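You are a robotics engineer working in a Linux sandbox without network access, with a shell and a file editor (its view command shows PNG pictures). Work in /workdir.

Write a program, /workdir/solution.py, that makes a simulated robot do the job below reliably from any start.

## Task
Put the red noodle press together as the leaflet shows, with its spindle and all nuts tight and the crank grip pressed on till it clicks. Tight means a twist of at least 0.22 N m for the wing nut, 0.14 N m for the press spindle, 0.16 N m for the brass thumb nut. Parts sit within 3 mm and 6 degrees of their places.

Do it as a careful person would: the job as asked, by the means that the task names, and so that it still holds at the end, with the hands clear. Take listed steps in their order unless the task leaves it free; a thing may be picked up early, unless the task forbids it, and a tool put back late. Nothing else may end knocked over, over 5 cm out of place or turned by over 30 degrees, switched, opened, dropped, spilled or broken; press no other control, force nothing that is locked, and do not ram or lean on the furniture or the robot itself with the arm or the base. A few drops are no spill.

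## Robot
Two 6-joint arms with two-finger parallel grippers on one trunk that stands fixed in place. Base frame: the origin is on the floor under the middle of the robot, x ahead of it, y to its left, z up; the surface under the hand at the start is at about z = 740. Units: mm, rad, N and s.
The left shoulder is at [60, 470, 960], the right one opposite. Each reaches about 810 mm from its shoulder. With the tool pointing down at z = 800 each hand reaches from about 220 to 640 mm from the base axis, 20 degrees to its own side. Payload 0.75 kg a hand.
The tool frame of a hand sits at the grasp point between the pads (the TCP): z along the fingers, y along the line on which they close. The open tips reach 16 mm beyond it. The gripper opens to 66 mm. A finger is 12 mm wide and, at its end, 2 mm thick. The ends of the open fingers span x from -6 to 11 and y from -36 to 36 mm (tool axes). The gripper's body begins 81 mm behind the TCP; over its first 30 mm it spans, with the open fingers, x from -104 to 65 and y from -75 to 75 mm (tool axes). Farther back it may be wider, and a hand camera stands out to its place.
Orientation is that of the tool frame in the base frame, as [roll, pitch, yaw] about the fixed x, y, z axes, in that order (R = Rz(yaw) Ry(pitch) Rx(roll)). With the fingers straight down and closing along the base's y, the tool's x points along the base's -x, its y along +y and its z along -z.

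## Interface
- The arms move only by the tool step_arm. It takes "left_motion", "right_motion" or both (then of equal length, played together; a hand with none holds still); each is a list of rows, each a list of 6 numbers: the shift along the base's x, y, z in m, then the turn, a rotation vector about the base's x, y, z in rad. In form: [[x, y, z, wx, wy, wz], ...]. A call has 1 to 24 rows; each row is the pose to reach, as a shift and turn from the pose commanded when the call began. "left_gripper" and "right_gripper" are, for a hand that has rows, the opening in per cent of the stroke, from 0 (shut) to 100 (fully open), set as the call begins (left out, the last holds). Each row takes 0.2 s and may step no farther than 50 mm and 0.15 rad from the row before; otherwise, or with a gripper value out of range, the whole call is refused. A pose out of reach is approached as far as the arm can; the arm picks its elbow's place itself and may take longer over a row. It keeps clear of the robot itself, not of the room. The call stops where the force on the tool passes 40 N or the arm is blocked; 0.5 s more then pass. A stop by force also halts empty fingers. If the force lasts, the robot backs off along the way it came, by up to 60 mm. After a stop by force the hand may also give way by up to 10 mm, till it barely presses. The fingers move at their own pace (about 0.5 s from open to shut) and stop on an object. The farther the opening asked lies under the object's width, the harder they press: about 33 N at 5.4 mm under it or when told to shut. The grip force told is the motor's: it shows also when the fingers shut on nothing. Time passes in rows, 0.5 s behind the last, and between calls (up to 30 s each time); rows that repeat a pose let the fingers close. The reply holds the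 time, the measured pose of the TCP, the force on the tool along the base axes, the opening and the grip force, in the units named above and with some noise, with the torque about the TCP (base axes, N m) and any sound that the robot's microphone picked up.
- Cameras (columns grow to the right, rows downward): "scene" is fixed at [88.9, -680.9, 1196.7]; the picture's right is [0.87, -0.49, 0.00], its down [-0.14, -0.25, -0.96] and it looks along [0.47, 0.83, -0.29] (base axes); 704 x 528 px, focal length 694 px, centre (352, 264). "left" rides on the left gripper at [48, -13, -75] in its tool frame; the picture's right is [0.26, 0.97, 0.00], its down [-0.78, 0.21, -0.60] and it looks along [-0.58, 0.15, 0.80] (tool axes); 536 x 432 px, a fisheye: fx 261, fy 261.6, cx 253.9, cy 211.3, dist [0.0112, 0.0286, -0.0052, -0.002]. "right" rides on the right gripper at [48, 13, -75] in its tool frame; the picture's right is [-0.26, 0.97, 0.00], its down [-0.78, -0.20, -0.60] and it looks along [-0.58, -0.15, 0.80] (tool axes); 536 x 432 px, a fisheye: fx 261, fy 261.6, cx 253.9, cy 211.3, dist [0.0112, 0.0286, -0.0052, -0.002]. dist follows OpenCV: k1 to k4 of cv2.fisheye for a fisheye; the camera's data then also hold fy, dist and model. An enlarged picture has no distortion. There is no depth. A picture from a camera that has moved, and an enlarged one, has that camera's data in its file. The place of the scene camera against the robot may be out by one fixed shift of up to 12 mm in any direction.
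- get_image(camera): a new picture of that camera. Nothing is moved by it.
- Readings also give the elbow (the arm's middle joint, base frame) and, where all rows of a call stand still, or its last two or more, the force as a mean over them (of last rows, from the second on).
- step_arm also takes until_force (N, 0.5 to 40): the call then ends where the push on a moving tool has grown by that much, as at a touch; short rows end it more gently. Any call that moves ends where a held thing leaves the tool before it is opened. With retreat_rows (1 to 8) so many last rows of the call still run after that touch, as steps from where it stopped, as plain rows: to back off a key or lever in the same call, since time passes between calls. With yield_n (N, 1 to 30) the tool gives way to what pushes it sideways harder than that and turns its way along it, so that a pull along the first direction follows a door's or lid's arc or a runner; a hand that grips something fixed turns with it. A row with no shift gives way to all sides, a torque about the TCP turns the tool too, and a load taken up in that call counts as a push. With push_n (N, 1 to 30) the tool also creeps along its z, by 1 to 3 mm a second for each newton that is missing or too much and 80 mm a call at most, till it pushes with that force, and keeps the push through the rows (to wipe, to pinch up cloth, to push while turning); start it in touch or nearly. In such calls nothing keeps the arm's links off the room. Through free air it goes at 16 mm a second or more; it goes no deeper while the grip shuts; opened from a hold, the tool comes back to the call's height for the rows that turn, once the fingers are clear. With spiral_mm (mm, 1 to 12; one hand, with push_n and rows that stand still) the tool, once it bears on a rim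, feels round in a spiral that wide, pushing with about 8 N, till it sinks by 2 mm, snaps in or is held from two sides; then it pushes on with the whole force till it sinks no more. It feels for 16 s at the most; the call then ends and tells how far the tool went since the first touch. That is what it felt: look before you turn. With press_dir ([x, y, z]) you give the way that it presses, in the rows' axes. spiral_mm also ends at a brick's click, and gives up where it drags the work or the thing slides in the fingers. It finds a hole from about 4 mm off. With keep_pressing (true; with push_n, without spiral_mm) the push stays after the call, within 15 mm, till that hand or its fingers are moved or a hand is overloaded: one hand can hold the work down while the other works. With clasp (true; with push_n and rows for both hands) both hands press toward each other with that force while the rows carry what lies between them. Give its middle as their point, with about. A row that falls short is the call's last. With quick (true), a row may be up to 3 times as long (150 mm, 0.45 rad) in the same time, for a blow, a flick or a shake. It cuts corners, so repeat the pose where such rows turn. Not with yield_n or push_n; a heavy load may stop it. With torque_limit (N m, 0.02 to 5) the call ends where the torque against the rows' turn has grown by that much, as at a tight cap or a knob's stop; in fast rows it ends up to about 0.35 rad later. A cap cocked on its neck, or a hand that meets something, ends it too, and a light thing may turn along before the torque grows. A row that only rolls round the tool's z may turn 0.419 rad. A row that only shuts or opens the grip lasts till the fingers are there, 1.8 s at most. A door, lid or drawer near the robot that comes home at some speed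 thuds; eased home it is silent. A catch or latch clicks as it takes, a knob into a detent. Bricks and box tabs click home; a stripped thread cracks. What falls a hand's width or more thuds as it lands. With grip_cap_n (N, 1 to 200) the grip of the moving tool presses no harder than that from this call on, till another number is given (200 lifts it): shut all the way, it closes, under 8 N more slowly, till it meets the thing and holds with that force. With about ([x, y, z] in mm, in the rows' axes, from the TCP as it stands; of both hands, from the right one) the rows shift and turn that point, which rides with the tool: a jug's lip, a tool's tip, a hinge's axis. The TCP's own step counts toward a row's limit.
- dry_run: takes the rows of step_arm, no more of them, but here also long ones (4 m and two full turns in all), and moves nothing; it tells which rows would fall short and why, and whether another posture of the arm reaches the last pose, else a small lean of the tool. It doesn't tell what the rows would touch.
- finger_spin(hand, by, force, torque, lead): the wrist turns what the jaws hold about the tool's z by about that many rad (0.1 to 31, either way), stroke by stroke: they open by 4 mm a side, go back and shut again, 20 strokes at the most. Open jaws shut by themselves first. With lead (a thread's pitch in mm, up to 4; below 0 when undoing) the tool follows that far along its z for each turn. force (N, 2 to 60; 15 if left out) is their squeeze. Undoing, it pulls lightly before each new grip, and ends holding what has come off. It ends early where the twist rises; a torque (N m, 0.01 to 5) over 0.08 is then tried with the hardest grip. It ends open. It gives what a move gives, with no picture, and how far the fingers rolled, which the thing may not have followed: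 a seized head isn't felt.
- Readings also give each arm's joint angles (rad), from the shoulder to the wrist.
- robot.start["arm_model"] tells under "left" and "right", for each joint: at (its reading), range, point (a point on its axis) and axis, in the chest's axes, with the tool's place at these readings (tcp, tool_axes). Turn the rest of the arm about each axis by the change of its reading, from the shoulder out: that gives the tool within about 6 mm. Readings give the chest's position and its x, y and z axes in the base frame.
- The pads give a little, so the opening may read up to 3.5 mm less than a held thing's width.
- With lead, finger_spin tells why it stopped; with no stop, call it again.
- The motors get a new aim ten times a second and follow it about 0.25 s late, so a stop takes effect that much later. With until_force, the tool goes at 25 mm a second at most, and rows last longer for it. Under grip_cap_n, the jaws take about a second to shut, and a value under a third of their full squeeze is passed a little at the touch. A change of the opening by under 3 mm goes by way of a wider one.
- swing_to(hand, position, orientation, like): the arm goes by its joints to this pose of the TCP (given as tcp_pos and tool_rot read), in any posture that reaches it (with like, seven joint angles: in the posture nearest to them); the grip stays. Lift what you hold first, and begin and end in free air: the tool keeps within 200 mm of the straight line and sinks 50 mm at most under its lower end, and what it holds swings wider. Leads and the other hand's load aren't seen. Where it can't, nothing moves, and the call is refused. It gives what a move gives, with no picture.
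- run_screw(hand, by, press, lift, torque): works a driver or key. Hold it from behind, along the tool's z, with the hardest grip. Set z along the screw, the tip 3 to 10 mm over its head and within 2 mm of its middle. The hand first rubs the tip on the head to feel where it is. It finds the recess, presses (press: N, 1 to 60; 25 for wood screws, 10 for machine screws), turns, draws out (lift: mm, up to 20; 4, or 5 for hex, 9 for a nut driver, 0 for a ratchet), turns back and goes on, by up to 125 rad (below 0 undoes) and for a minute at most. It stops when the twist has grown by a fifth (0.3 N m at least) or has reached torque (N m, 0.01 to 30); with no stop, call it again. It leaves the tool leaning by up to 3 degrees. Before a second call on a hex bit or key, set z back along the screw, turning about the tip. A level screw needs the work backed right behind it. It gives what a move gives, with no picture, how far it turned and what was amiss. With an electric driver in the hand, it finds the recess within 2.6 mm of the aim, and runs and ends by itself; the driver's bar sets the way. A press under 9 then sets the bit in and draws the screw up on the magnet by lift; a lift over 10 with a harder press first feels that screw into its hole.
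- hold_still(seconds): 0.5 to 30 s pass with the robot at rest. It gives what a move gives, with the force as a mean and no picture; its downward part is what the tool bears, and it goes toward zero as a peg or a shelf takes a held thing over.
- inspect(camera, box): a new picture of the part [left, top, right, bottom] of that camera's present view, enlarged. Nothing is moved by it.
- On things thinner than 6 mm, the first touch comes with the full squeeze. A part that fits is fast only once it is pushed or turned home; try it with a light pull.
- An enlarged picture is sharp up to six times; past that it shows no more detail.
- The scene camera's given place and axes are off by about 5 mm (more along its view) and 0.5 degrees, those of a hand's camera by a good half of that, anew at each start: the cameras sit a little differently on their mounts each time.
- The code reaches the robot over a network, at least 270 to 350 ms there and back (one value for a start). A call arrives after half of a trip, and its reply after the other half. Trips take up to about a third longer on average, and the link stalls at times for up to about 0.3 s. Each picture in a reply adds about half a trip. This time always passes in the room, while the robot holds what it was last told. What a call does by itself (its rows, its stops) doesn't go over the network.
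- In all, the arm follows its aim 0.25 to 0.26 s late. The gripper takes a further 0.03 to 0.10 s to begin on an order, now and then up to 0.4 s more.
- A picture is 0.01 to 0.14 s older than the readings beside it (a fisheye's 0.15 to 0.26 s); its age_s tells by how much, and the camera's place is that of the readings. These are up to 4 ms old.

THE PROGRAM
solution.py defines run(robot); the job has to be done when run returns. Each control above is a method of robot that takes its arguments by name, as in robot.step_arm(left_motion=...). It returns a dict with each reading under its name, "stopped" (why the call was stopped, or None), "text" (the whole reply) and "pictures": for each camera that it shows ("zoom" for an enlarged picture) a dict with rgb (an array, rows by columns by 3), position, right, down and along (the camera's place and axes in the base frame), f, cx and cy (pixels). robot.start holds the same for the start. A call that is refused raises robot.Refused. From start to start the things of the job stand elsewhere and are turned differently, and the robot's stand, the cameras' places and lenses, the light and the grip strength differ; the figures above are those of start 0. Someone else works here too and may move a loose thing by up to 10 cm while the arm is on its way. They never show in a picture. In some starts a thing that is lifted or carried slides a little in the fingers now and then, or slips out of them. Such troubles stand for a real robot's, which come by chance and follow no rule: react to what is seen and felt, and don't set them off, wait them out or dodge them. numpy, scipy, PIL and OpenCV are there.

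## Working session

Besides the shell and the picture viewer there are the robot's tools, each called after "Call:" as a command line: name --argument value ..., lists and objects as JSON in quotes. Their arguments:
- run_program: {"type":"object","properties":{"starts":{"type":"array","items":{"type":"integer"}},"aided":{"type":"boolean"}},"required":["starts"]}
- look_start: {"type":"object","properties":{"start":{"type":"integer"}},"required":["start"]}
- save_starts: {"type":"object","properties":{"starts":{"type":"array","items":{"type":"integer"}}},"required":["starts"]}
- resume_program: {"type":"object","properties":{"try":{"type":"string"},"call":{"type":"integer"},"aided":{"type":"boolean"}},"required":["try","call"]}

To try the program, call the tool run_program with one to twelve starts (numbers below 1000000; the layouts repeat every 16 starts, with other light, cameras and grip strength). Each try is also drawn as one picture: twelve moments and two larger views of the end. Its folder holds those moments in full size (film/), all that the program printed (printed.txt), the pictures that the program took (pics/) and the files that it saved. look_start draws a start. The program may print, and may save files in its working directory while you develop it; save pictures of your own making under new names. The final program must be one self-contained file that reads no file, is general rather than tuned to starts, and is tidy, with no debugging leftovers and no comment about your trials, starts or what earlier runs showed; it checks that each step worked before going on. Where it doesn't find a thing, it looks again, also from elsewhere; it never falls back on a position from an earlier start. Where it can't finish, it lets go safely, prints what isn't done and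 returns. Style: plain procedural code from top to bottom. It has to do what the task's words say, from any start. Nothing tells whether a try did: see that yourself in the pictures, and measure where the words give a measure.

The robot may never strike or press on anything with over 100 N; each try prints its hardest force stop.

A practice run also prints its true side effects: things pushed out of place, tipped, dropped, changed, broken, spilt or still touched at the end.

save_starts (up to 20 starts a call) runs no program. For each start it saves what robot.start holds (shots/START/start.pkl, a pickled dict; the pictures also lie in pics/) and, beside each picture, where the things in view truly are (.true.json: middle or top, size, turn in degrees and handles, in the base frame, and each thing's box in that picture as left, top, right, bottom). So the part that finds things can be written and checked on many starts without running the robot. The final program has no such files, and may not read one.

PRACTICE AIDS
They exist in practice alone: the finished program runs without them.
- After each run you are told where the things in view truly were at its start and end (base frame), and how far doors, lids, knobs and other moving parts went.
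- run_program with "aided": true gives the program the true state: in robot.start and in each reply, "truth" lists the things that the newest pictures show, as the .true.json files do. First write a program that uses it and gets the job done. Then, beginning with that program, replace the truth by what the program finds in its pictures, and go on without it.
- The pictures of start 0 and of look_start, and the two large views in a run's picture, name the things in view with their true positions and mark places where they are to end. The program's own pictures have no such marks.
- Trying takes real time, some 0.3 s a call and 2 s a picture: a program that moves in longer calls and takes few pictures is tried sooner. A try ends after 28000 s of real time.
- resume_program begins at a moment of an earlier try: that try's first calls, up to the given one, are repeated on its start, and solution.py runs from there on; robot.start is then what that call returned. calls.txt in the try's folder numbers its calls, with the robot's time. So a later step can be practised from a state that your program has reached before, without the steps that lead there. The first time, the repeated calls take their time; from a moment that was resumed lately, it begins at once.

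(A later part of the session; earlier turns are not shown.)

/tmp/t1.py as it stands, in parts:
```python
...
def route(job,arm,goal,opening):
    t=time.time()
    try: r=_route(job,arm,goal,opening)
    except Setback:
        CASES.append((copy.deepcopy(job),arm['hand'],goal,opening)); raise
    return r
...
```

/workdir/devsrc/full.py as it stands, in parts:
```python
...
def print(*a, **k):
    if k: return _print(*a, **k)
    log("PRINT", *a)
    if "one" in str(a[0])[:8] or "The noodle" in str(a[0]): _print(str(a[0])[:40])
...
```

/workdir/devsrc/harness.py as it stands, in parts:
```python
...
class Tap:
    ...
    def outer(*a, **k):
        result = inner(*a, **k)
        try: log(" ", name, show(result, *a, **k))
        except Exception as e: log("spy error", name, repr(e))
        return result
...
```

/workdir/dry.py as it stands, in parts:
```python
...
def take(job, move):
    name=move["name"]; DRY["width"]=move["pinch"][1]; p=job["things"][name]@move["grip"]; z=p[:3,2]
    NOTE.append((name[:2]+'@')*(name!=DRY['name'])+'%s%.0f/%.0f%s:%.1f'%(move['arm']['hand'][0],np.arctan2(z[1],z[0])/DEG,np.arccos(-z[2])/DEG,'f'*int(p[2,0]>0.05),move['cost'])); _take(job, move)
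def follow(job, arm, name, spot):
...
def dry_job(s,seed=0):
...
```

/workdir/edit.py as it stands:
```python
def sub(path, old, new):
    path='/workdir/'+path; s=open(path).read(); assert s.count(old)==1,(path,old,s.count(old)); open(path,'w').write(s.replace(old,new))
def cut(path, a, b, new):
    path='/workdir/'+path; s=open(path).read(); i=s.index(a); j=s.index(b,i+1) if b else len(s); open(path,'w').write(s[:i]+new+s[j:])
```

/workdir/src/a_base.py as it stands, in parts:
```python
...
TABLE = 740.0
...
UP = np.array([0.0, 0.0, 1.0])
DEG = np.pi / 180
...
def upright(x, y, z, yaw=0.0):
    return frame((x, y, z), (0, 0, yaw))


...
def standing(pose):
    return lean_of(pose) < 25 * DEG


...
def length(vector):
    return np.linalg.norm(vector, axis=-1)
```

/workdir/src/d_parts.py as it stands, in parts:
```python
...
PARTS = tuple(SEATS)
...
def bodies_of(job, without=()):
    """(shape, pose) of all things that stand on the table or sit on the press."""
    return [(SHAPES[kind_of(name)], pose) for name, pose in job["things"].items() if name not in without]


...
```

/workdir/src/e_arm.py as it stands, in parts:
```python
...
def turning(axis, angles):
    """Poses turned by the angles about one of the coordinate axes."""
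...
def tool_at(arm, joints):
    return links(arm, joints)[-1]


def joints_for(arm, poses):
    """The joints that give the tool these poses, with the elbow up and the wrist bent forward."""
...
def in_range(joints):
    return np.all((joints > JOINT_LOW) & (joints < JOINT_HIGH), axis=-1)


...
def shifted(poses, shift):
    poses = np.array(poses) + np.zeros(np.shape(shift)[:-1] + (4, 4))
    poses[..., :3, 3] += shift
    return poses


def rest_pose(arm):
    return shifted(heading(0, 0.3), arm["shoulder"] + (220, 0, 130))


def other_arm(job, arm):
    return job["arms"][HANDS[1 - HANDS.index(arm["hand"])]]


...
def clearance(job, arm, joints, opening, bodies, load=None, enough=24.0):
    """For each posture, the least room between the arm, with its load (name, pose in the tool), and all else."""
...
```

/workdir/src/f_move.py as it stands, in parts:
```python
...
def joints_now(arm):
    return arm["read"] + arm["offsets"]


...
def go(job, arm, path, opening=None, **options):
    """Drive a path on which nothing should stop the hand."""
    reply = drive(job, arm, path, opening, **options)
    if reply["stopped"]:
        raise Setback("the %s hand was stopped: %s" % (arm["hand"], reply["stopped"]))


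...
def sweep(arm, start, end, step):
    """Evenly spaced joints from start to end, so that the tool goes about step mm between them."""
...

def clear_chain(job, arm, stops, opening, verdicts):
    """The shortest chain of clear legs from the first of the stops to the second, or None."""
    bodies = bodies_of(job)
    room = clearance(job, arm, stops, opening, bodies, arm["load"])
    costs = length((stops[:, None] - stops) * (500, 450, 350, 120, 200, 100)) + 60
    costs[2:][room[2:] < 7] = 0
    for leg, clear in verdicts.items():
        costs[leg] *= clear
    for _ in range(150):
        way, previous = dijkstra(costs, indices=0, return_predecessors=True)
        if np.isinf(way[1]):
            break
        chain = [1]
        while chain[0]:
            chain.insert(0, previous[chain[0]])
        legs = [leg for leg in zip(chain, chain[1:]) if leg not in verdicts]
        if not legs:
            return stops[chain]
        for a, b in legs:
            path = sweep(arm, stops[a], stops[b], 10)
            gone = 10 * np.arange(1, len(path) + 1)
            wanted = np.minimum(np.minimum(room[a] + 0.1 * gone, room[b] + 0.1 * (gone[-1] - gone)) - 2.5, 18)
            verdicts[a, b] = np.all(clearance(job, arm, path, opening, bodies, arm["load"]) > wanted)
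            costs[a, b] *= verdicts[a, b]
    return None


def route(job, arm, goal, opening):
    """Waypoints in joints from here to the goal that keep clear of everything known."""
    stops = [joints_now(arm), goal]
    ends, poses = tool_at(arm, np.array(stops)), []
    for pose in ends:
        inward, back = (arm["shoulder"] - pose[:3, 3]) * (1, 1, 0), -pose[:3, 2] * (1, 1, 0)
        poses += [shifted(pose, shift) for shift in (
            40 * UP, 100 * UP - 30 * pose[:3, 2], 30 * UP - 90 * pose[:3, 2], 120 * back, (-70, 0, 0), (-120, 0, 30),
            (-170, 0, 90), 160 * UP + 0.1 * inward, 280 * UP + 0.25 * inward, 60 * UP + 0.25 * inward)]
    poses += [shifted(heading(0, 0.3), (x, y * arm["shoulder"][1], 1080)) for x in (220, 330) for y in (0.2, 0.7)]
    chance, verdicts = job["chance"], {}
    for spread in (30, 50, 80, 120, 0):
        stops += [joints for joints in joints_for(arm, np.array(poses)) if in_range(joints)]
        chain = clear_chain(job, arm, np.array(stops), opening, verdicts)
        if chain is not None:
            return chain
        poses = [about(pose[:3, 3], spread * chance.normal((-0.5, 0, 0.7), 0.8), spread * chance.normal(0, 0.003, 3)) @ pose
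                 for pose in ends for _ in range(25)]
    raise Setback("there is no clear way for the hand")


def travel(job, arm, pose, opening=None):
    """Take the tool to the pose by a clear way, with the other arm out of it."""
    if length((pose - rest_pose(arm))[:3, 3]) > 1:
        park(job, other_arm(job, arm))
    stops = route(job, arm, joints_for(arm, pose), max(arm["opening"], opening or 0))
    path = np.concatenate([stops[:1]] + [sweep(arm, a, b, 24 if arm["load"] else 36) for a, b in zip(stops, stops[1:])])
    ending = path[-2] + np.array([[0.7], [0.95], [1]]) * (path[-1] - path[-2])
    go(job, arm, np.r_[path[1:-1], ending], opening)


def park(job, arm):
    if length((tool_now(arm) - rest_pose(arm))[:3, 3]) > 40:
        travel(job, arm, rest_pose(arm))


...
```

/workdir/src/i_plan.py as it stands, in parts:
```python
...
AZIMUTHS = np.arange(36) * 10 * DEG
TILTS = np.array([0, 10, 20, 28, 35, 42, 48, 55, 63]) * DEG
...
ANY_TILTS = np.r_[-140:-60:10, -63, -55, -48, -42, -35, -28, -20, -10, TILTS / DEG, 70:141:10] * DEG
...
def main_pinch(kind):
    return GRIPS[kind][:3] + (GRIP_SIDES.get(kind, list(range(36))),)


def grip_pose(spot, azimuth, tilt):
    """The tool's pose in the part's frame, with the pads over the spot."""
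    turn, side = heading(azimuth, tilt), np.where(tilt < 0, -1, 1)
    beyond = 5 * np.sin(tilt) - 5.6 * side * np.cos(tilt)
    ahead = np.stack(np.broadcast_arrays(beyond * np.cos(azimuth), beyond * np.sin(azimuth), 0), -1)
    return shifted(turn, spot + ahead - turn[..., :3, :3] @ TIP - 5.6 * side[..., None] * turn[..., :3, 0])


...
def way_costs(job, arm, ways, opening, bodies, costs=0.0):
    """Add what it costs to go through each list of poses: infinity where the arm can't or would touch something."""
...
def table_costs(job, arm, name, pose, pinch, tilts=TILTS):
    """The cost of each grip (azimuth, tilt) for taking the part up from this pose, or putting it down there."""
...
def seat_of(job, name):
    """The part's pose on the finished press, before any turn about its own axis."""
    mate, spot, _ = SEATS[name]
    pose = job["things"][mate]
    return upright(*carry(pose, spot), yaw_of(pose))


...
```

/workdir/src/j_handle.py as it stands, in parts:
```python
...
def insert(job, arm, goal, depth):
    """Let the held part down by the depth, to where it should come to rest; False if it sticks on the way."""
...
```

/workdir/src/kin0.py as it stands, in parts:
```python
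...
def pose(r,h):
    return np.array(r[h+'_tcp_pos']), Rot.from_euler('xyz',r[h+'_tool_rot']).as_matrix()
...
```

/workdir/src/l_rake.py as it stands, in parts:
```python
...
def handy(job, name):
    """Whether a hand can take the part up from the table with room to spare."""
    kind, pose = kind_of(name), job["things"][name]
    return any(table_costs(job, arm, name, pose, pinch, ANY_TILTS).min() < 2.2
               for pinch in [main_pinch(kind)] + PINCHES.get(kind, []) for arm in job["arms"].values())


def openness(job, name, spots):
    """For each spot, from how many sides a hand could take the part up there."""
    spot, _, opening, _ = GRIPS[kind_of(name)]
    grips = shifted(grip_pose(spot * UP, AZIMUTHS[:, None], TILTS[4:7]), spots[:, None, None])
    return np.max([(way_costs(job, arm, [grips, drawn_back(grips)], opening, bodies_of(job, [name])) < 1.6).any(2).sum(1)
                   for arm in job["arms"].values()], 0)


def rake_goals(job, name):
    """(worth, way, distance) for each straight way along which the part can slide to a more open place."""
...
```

```bash
cd /workdir && cat > /tmp/t2.py <<'E'
exec(open('/workdir/dry.py').read().split('if __name__')[0])
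CASES=pickle.load(open('/tmp/cases.pkl','rb'))
for job,hand,goal,opening in CASES:
    arm=job['arms'][hand]; B=bodies_of(job); p=tool_at(arm,goal)
    print(opening, {k:v[:2,3].round() for k,v in job['things'].items() if k in('barrel','stand','ring','piston')}, p[:3,2])
    for d in (UP,np.array([0,1,0]),-p[:3,2],np.array([-1,0,0]),np.array([0,.7,.7])):
        q=joints_for(arm,shifted(p,np.outer(np.arange(0,200,20),d)))
        print(d,np.where(in_range(q),clearance(job,arm,q,opening,B),-99).round())
    q=joints_now(arm); p=tool_at(arm,q)
    for d in (UP,np.array([0,1,0]),-p[:3,2],np.array([-1,0,0]),np.array([0,.7,.7])):
        q=joints_for(arm,shifted(p,np.outer(np.arange(0,200,20),d)))
        print(' s',d,np.where(in_range(q),clearance(job,arm,q,opening,B),-99).round())
E
python3 /tmp/t2.py
```

```text
66 {'stand': array([512., 177.]), 'ring': array([652., 193.]), 'barrel': array([620., 306.]), 'piston': array([541., 330.])} [ 0.3  -0.49 -0.82]
[0. 0. 1.] [15. 15. 15. 15. 18. 19. 24. 24. 24. 24.]
[0 1 0] [ 15.  10.   5.   9.  -1. -10. -13.   1.  21.  14.]
[-0.3   0.49  0.82] [15. 12. 12. 11. 16. 22. 24. 24. 24. 24.]
[-1  0  0] [ 15.  -5. -13. -15. -10. -13. -16.  -6.  -4.  -2.]
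[0.  0.7 0.7] [15. 19. 24. 24. 24. 24. 24. 24. 24. 24.]
 s [0. 0. 1.] [24. 24. 24. 24. 24. 24. 24. 24. 24. 24.]
 s [0 1 0] [24. 24. 24. 24. 24. 24. 24. 24. 24. 24.]
 s [-0.74  0.    0.67] [24. 24. 24. 24. 24. 24. 24. 24. 24. 24.]
 s [-1  0  0] [24. 24. 24. 24. 24. 24. 24. 24. 24. 24.]
 s [0.  0.7 0.7] [24. 24. 24. 24. 24. 24. 24. 24. 24. 24.]
66 {'stand': array([512.,  77.]), 'ring': array([654., 118.]), 'barrel': array([586., 230.]), 'piston': array([496., 285.])} [ 0.45 -0.35 -0.82]
[0. 0. 1.] [10. 10. 10. 10. 13. 15. 24. 24. 24. 24.]
[0 1 0] [ 10.   9.  14.  17.   2.  -8. -10.  -3.  12.   8.]
[-0.45  0.35  0.82] [ 10.  -1. -10.  -9.  -9.  -2.  11.  15.  19.  24.]
[-1  0  0] [ 10.  -6. -16. -15.  -5. -18. -99. -99. -99. -99.]
[0.  0.7 0.7] [10.  8. 13. 22. 24. 24. 24. 24. 24. 24.]
 s [0. 0. 1.] [24. 24. 24. 24. 24. 24. 24. 24. 24. 24.]
 s [0 1 0] [ 24.  24.  24.  24.  24.  24. -99. -99. -99. -99.]
 s [-0.57  0.48  0.67] [24. 24. 24. 24. 24. 24. 24. 24. 24. 24.]
 s [-1  0  0] [24. 24. 24. 24. 24. 24. 24. 24. 24. 24.]
 s [0.  0.7 0.7] [24. 24. 24. 24. 24. 24. 24. 24. 24. 24.]
```

```bash
cd /workdir && cat > /tmp/t2.py <<'E'
exec(open('/workdir/dry.py').read().split('if __name__')[0])
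CASES=pickle.load(open('/tmp/cases.pkl','rb'))
_cc=clear_chain
def clear_chain(job,arm,stops,opening,verdicts):
    r=_cc(job,arm,stops,opening,verdicts)
    print(len(stops),len(verdicts),sum(verdicts.values()),'into goal',[(a,bool(v)) for (a,b),v in verdicts.items() if b==1 and v],len([1 for (a,b) in verdicts if b==1]))
    if len(stops)<30:
        print(np.c_[tool_at(arm,stops)[:,:3,3],stops,clearance(job,arm,stops,opening,bodies_of(job))].round(1)[[1]+list(range(12,len(stops)))])
    return r
job,hand,goal,opening=CASES[0]; arm=job['arms'][hand]
try: route(job,arm,goal,opening)
except Setback: pass
E
python3 /tmp/t2.py
```

```text
26 65 16 into goal [(np.int32(12), True)] 21
[[ 635.9  218.   810.9   -0.3    0.9    1.2   -0.6    0.7    1.1   15.3]
 [ 635.9  218.   850.9   -0.3    0.8    1.1   -0.6    0.8    1.    15.3]
 [ 626.8  232.6  935.4   -0.3    0.7    1.1   -0.5    1.     0.9   24. ]
 [ 608.5  261.8  914.6   -0.2    0.6    1.3   -0.6    0.9    1.1   24. ]
 [ 599.4  276.4  810.9   -0.2    0.7    1.5   -0.8    0.7    1.4  -12.7]
 [ 565.9  218.   810.9   -0.3    0.7    1.6   -0.8    0.5    1.3  -14. ]
 [ 515.9  218.   840.9   -0.4    0.5    1.8   -0.8    0.5    1.3   -6. ]
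 [ 465.9  218.   900.9   -0.4    0.3    1.9   -0.7    0.5    1.1    0.4]
 [ 578.3  243.2  970.9   -0.3    0.4    1.4   -0.5    0.9    1.    11.1]
 [ 491.9  281.  1090.9   -0.2    0.1    1.5   -0.5    1.1    0.9   24. ]
 [ 491.9  281.   870.9   -0.2    0.3    1.9   -0.8    0.6    1.4   24. ]
 [ 220.    94.  1080.    -1.3    0.1    1.4    0.3    1.6   -1.3   24. ]
 [ 220.   329.  1080.    -0.9   -0.6    2.1    0.2    1.5   -0.9   24. ]
 [ 330.    94.  1080.    -1.1    0.3    1.2    0.3    1.5   -1.    24. ]
 [ 330.   329.  1080.    -0.6   -0.3    1.9    0.2    1.4   -0.6   24. ]]
76 251 49 into goal [(np.int32(12), True), (np.int32(53), True), (np.int32(61), True), (np.int32(56), True), (np.int32(72), True), (np.int32(51), True), (np.int32(62), True), (np.int32(58), True), (np.int32(64), True)] 56
119 435 71 into goal [(np.int32(12), True), (np.int32(53), True), (np.int32(61), True), (np.int32(56), True), (np.int32(72), True), (np.int32(51), True), (np.int32(62), True), (np.int32(58), True), (np.int32(64), True), (np.int32(105), True), (np.int32(112), True)] 79
161 610 88 into goal [(np.int32(12), True), (np.int32(53), True), (np.int32(61), True), (np.int32(56), True), (np.int32(72), True), (np.int32(51), True), (np.int32(62), True), (np.int32(58), True), (np.int32(64), True), (np.int32(105), True), (np.int32(112), True), (np.int32(146), True)] 98
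197 781 97 into goal [(np.int32(12), True), (np.int32(53), True), (np.int32(61), True), (np.int32(56), True), (np.int32(72), True), (np.int32(51), True), (np.int32(62), True), (np.int32(58), True), (np.int32(64), True), (np.int32(105), True), (np.int32(112), True), (np.int32(146), True), (np.int32(196), True)] 112
```

```bash
cd /workdir && python3 - <<'E'
from edit import *
cut('src/f_move.py','def clear_chain(','def route(','''def clear_chain(job, arm, stops, opening, tolls):
    """The shortest chain of clear legs from the first of the stops to the second, or None.

    Each leg tried gets a toll: 1 if it has ample room, 1.6 if it is tight, and 0 if it is barred.
    """
    bodies = bodies_of(job)
    room = clearance(job, arm, stops, opening, bodies, arm["load"])
    costs = length((stops[:, None] - stops) * (500, 450, 350, 120, 200, 100)) + 60
    costs[2:][room[2:] < min(7, room[:2].min())] = 0
    for leg, toll in tolls.items():
        costs[leg] *= toll
    for _ in range(250):
        way, previous = dijkstra(costs, indices=0, return_predecessors=True)
        if np.isinf(way[1]):
            break
        chain = [1]
        while chain[0]:
            chain.insert(0, previous[chain[0]])
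        legs = [leg for leg in zip(chain, chain[1:]) if leg not in tolls]
        if not legs:
            return stops[chain]
        for a, b in legs:
            path = sweep(arm, stops[a], stops[b], 10)
            gone, along = 10 * np.arange(1, len(path) + 1), clearance(job, arm, path, opening, bodies, arm["load"])
            ample, tight = (np.all(along > np.minimum(np.minimum(room[a] + rise * gone, room[b] + rise * (gone[-1] - gone))
                                                      - 2.5, most)) for rise, most in ((0.1, 18), (0.025, 11)))
            tolls[a, b] = 1 if ample else 1.6 * tight
            costs[a, b] *= tolls[a, b]
    return None


''')
sub('src/f_move.py','''            40 * UP, 100 * UP - 30 * pose[:3, 2],''','''            40 * UP, 125 * UP, 80 * UP - 40 * pose[:3, 2],''')
sub('src/f_move.py','chance, verdicts = job["chance"], {}','chance, tolls = job["chance"], {}')
sub('src/f_move.py','opening, verdicts)\n        if chain','opening, tolls)\n        if chain')
cut('src/f_move.py','def travel(','def park(','''def travel(job, arm, pose, opening=None):
    """Take the tool to the pose by a clear way, the slower the less room there is, with the other arm out of it."""
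    if length((pose - rest_pose(arm))[:3, 3]) > 1:
        park(job, other_arm(job, arm))
    widest = max(arm["opening"], opening or 0)
    stops = route(job, arm, joints_for(arm, pose), widest)
    path = np.concatenate([stops[:1]] + [sweep(arm, a, b, 4.0) for a, b in zip(stops, stops[1:])])
    pace = np.clip(1.5 * clearance(job, arm, path, widest, bodies_of(job), arm["load"]), 12, 24 if arm["load"] else 36)
    rows = np.cumsum(4.0 / pace) - 4.0 / pace[0]
    marks = np.r_[np.arange(1, rows[-1] - 0.6), np.maximum(rows[-1] - (0.3, 0.05, 0), 0)]
    go(job, arm, np.stack([np.interp(marks, rows, joint) for joint in path.T], 1), opening)


''')
sub('src/l_rake.py','''    return any(table_costs(job, arm, name, pose, pinch, ANY_TILTS).min() < 2.2
''','''    return any(table_costs(job, arm, name, pose, pinch, TILTS if standing(pose) else ANY_TILTS).min() < 2.0
''')
sub('dry.py',"NOTE.append((name[:2]","NOTE.append('[%.1f]'%table_costs(job,move['arm'],name,job['things'][name],move['pinch'],ANY_TILTS).min()+(name[:2]")
E
(ALL=1 python3 dry.py 0 3 6 7 > /tmp/d1.txt 2>&1 & ALL=1 python3 dry.py 9 10 11 15 > /tmp/d2.txt 2>&1; wait); cat /tmp/d1.txt /tmp/d2.txt
```

```text
0 31s  |sie [0.6]l11/10:1.3 |die [1.4]l-152/42:2.3 |rig [0.9]sp@l-30/63:-1.2 RAKE ri(622,34) RAKE ri(648,182) [0.9]l-49/42:2.4 |bal [0.7]l11/48:1.8 |pin [0.7]l35/28:2.1 |crd [0.6]l2/35:1.7 |wi1 [0.7]l10/28:2.3 l140 |wi2 [0.9]l-31/42:2.8 l85/r85 |spe [0.6]r-40/48:-6.5 RAKE wh(558,-96) RAKE wh(586,-106) [0.6]r-40/48:-6.9 [0.9]l-40/48:1.2 l115/r50 |whl [2.0]r22/28:8.4 [2.0]l10/42:2.6 |tht [0.6]l-145/55:1.6 l105/r30 |crp [0.7]l-166/42:3.8
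3 53s  |sie [0.6]l-171/20:2.7 |die [1.5]r113/42:2.3 |rig [1.3]r49/42:2.4 |bal [0.7]r-55/55:1.6 |pin [0.6]sp@r-70/48:1.8 RAKE pi(621,18) RAKE pi(614,59) [0.9]l-69/48:2.6 |crd [0.8]l27/20:4.7 [0.6]r100/48:1.6 |wi1 [0.6]sp@r130/63:-3.8 RAKE wi(633,-71) RAKE wi(638,-102) RAKE wi(644,-133) [0.9]r10/35:4.9 RANGE(travel) l100/r75 |wi2 [0.6]r-10/35:2.4 l30/r120 |spe [0.6]r130/48:-7.0 RAKE wh(596,-220) RAKE wh(593,-205) [0.6]r130/48:-6.9 [0.6]r130/55:1.4 l65/r95(32s) |whl [2.0]r81/42:2.6 |tht [0.8]r-0/55:2.1 l75/r80 |crp [0.7]r-46/42:1.5
6 61s  |sie [0.6]l71/10:1.5 |die [1.4]l62/42:2.3 |rig [0.8]l-109/42:2.1 |bal [0.7]l77/55:1.6 |pin [0.7]l-61/28:2.1 |crd [0.9]sp@l-30/55:-6.8 RAKE cr(259,272) RAKE cr(266,285) [0.8]l-93/35:1.5 |wi1 [0.8]l-48/35:2.4 l140 |wi2 [0.8]l-62/35:3.4 l85/r85 |spe [0.6]r-40/48:-2.9 RAKE wh(592,-104) [0.6]r-40/63:0.4 RAKE cr(605,19) RAKE cr(600,50) RAKE cr(594,81) [0.9]l-30/63:1.2 [0.9]l-40/48:1.2 l115/r50(33s) |whl [2.0]r23/28:8.4 [2.0]l20/35:2.6 |tht [0.7]l-121/48:1.6 l105/r30 |crp FAIL no grip can bring 
7 114s  |sie [0.6]r105/0:4.0 [0.6]l40/10:1.3 |die [1.5]l-11/42:2.3 |rig [0.8]l10/42:2.2 |bal [0.7]l-71/42:1.8 |pin [0.7]l36/28:2.2 |crd [0.6]l-58/0:4.1 [0.6]l100/42:1.3 |wi1 [0.9]l-69/35:2.4 l140 |wi2 [0.6]l-58/42:3.5 l85/r85 |spe [0.6]r-40/48:-6.0 RAKE wh(544,-117) RAKE wh(586,-132) RAKE wh(598,-142) RAKE wh(593,-112) RAKE wh(668,-242) RAKE wh(662,-272) RAKE wh(649,-346) RAKE wh(652,-361) RAKE wh(655,-375) [0.6]r-40/48:-6.1 RAKE wh(632,-414) RAKE wh(618,-419) RAKE wh(615,-434) RAKE wh(604,-444) RAKE wh(592,-453) RAKE wh(581,-463) RAKE wh(569,-473) RAKE wh(554,-499) [0.6]r-40/48:-6.9 RAKE wh(543,-508) RAKE wh(531,-518) RAKE wh(520,-528) RAKE wh(508,-518) [0.9]l-30/55:-1.7 RAKE th(611,68) RAKE th(605,33) [0.9]l-30/63:-1.4 RAKE th(611,-3) [0.6]r-40/63:-2.9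 RAKE th(617,-38) [0.9]l-40/48:1.2 l115/r50(99s) |whl [2.0]r28/55:3.6 |tht [1.1]r61/55:4.0 l105/r30 |crp [0.7]l-165/42:1.5
9 99s  |sie [0.6]l-81/10:1.6 |die [1.4]l81/42:2.4 |rig [0.6]sp@l-0/48:1.8 RAKE ri(602,195) RAKE ri(644,180) RAKE ri(652,193) [1.0]l-58/35:3.4 |bal [0.7]l-77/48:1.7 |pin [0.7]l-67/28:2.1 |crd [0.6]l-17/10:1.9 |wi1 [0.7]l-120/28:2.3 l140 |wi2 [0.6]l-31/20:2.8 l130/r15 |spe [0.6]r110/48:-0.5 RAKE wh(561,15) RAKE wh(575,10) RAKE wh(650,-120) RAKE wh(658,-164) RAKE wh(665,-177) RAKE wh(663,-192) RAKE wh(652,-251) RAKE wh(655,-266) RAKE wh(647,-279) [0.6]r110/48:-7.0 RAKE wh(640,-292) RAKE wh(637,-307) RAKE wh(603,-336) RAKE wh(589,-341) RAKE wh(577,-350) RAKE wh(570,-363) RAKE wh(562,-376) RAKE wh(548,-371) RAKE wh(541,-384) RAKE wh(529,-375) RAKE wh(522,-388) RAKE wh(514,-401) RAKE wh(512,-415) [0.6]l-20/35:1.0 l140(79s) |whl [2.0]r71/28:8.6 [2.0]l-130/35:2.6 |tht [0.7]l-14/35:1.4 l135 |crp [0.7]l18/35:1.5
10 47s  |sie [0.7]l26/20:4.3 [0.6]l40/20:1.3 |die [1.4]l-144/42:2.3 |rig [0.9]sp@l-40/48:0.4 RAKE ri(631,79) RAKE ri(654,118) [1.4]l-38/35:3.6 |bal [0.7]l-65/42:1.8 |pin [0.7]l30/28:2.2 |crd [0.6]l-3/35:1.7 |wi1 [0.7]l-109/28:2.3 l140 |wi2 [1.0]l-50/42:2.9 l85/r85 |spe [0.6]r-40/48:-7.0 RAKE wh(623,-85) RAKE wh(608,-85) RAKE wh(605,-100) RAKE wh(590,-100) [0.9]l-40/48:1.2 l115/r50(25s) |whl [2.0]r38/28:8.4 [2.0]l-120/42:2.6 |tht [0.7]l-3/48:1.7 l105/r30 |crp [1.0]r102/55:1.8
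11 53s  |sie [0.6]l-83/10:1.2 |die [1.4]l-168/42:2.3 |rig [0.8]l67/42:2.1 |bal [0.7]l30/48:1.7 |pin [0.8]l-63/35:2.2 |crd [0.6]l-177/35:1.3 |wi1 [0.8]l-106/35:2.4 l140 |wi2 [0.7]l41/42:2.7 l85/r85 |spe [0.6]r-40/48:-6.0 RAKE wh(548,-103) RAKE wh(590,-118) RAKE wh(588,-104) [0.6]r-40/48:-6.9 [0.6]r-40/63:0.7 RAKE th(620,5) RAKE th(626,40) RAKE th(633,76) [0.9]l-30/55:1.7 RAKE th(608,9) [0.6]r-40/63:1.6 RAKE th(615,45) RAKE th(621,80) [0.9]l-40/48:1.2 l115/r50(39s) |whl [2.0]r48/28:8.4 [2.0]l10/35:2.6 |tht FAIL no grip can bring  |crp [0.7]l17/42:1.5
15 116s  |sie [0.6]l-4/10:1.3 |die [1.4]l-136/42:2.4 |rig [0.8]l47/42:2.2 |bal [1.0]l-83/48:2.0 |pin [0.7]l-82/28:2.2 |crd [1.1]l-91/28:1.5 |wi1 [0.6]l-110/28:2.3 l140 |wi2 [0.6]sp@r110/48:-1.3 RAKE wi(560,-47) RAKE wi(590,-73) RAKE wi(609,-104) RAKE wi(627,-136) RAKE wi(658,-162) [0.9]r64/42:5.9 [0.6]l-110/28:2.3 l130/r15(23s) |spe [0.6]r110/63:0.2 RAKE wh(583,44) RAKE wh(591,-0) RAKE wh(666,-130) RAKE wh(663,-145) RAKE wh(658,-175) RAKE wh(661,-189) RAKE wh(650,-248) RAKE wh(653,-263) RAKE wh(650,-278) [0.6]r110/48:-7.0 RAKE wh(643,-291) RAKE wh(635,-304) RAKE wh(643,-317) RAKE wh(608,-346) RAKE wh(597,-355) RAKE wh(585,-365) RAKE wh(571,-360) RAKE wh(560,-370) RAKE wh(546,-365) RAKE wh(538,-377) RAKE wh(524,-372) RAKE wh(516,-385) [0.6]l-20/35:1.0 l140(73s) |whl [2.0]r7/0:8.1 [2.0]l-0/35:2.6 |tht [0.6]l28/35:1.4 l135 |crp [0.7]l-164/42:1.5
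```

```bash
cd /workdir && sed -i 's/ANY_TILTS).min() < 2.0/ANY_TILTS).min() < 2.2/' src/l_rake.py && cat > /tmp/t1.py <<'E'
exec(open('/workdir/dry.py').read().split('if __name__')[0])
job=dry_job(6)
for name in PARTS[:8]: job['things'][name]=seat_of(job,name); job['fitted'].append(name)
arm=job['arms']['left']
for xy in ((594,81),(621,80),(600,110),(600,140),(620,140)):
    job['things']['crank grip']=upright(*xy,TABLE)
    c=table_costs(job,arm,'crank grip',job['things']['crank grip'],main_pinch('crank grip'))
    print(xy,handy(job,'crank grip'),openness(job,'crank grip',np.array([[*xy,TABLE]])),[(int(a*10),int(TILTS[b]/DEG),round(float(c[a,b]),1)) for a,b in zip(*np.nonzero(np.isfinite(c)))])
print([(round(float(w),1),d[:2].round(1),x) for w,d,x in rake_goals(dict(job,things={**job['things'],'crank grip':upright(594,81,TABLE)}),'crank grip')])
E
python3 /tmp/t1.py
```

```text
(594, 81) False [0] []
(621, 80) False [0] []
(600, 110) True [0] [(280, 42, 2.1), (280, 48, 1.9), (280, 55, 1.0), (280, 63, 3.4)]
(600, 140) True [4] [(270, 28, 1.5), (270, 35, 1.3), (270, 42, 1.2), (270, 48, 1.1), (270, 55, 1.1), (280, 20, 1.7), (280, 28, 1.1), (280, 35, 1.0), (280, 42, 0.9), (280, 48, 0.9), (280, 55, 0.9), (280, 63, 3.4), (290, 28, 2.1), (290, 35, 0.9), (290, 42, 0.9), (290, 48, 0.9), (290, 55, 1.0), (290, 63, 3.4), (300, 42, 2.1), (300, 48, 1.2), (300, 55, 1.9), (300, 63, 3.5), (310, 55, 2.4)]
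(620, 140) True [3] [(280, 35, 1.3), (280, 42, 1.1), (280, 48, 1.0), (280, 55, 1.0), (280, 63, 3.4), (290, 28, 1.2), (290, 35, 1.0), (290, 42, 0.9), (290, 48, 0.9), (290, 55, 0.9), (290, 63, 3.4), (300, 20, 1.5), (300, 28, 1.0), (300, 35, 0.9), (300, 42, 0.9), (300, 48, 1.0), (300, 55, 1.0), (300, 63, 3.5), (310, 55, 2.2), (310, 63, 3.6), (330, 20, 2.9)]
[(0.2, array([1., 0.]), np.float64(60.0)), (1.2, array([0.9, 0.3]), np.float64(60.0)), (3.8, array([0.8, 0.6]), np.float64(75.0)), (5.0, array([0.5, 0.9]), np.float64(135.0)), (5.4, array([0.2, 1. ]), np.float64(120.0)), (5.5, array([-0.2,  1. ]), np.float64(105.0)), (1.3, array([ 0.2, -1. ]), np.float64(120.0))]
```

```bash
cd /workdir && cat > /tmp/t1.py <<'E'
exec(open('/workdir/dry.py').read().split('if __name__')[0])
for s in (6,3,8):
  job=dry_job(s)
  for name in PARTS[:8]: job['things'][name]=seat_of(job,name); job['fitted'].append(name)
  for k in PARTS[8:]: del job['things'][k]
  st=job['things']['stand'][:3,3]
  xs=np.arange(190,50,-15.); ys=np.arange(150,-151,-15.)
  spots=st+np.stack(np.meshgrid(xs,ys,0,indexing='ij'),-1).reshape(-1,3)
  job['things']['crank grip']=np.eye(4); op=openness(job,'crank grip',spots).reshape(len(xs),-1)
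  out=[]
  for hand,arm in job['arms'].items():
    best=np.full(len(spots),9)
    for k,out_lean in list(enumerate((0,15,30,45)))[::-1]:
        g=turning(2,AZIMUTHS)@turning(1,-out_lean*DEG)@grip_pose((0,0,85),0.0,np.array(63*DEG))
        P=shifted(g,spots[:,None]+1.5*UP)
        c=way_costs(job,arm,[P,shifted(P,50*UP)],28,bodies_of(job))
        best[c.min(1)<1.6]=k
    out.append(best.reshape(len(xs),-1))
  print(s,st)
  for i,x in enumerate(xs): print('%4d'%x,''.join('%x'%min(v,15) if v else '.' for v in op[i]),'  ',*[''.join('.' if v==9 else str(v) for v in o[i])+'  ' for o in out])
E
python3 /tmp/t1.py
```

```text
6 [511.5  77.2 740. ]
 190 .....................    00000000000111.......   ................11100  
 175 .....................    0000000000000........   ...............111000  
 160 897665432............    00000000000001.......   ..............1100000  
 145 9987764321.........14    0000000000001........   .............11000000  
 130 a998543311........146    0000000000000........   .............11000000  
 115 a97654321........2567    000000000000.........   ............110000000  
 100 a98654321.......13678    0000000000111........   ............110000000  
  85 98875432........24589    000000000011.........   ...........1100000000  
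  70 a877641........125679    0000000000111.......1   ...........1100000000  
  55 b98862..........36677    0000000000011.......1   ...........1100000000  
3 [511.5 -22.8 740. ]
 190 .....................    00000111.............   ..........11100000000  
 175 .....................    000000011............   .........110000000000  
 160 5431...........455778    0000000011...........   .........100000000000  
 145 66541.........1466789    0000000001...........   ........1.00000000000  
 130 775431........2357889    0000000011...........   ..........10000000000  
 115 865432.......1234678a    0000000011...........   ..........11000000000  
 100 7765331......1244679a    0000000011...........   ..........11000000000  
  85 7765321......1235679a    0000000001...........   ..........11000000000  
  70 866532........1346899    00000000011..........   .........110000000000  
  55 988741.........158699    0000000011...........   .........111100000000  
8 [511.5 177.2 740. ]
 190 .....................    00000000000000011....   .....................  
 175 .....................    00000000000000011....   .....................  
 160 9987765542221........    00000000000000001..11   .....................  
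 145 aa98775443321........    0000000000000000..010   ....................1  
 130 baa7654433311........    0000000000000000..000   ..................110  
 115 977765443211.........    0000000000000011...00   .................1100  
 100 988776532211.........    00000000000000...111.   ................11000  
  85 99988543221..........    00000000000011...1111   ...............111000  
  70 aa98753..............    0000000000011...10110   ...............100000  
  55 aaa9731............11    0000000000011...10000   ...............000000  
```

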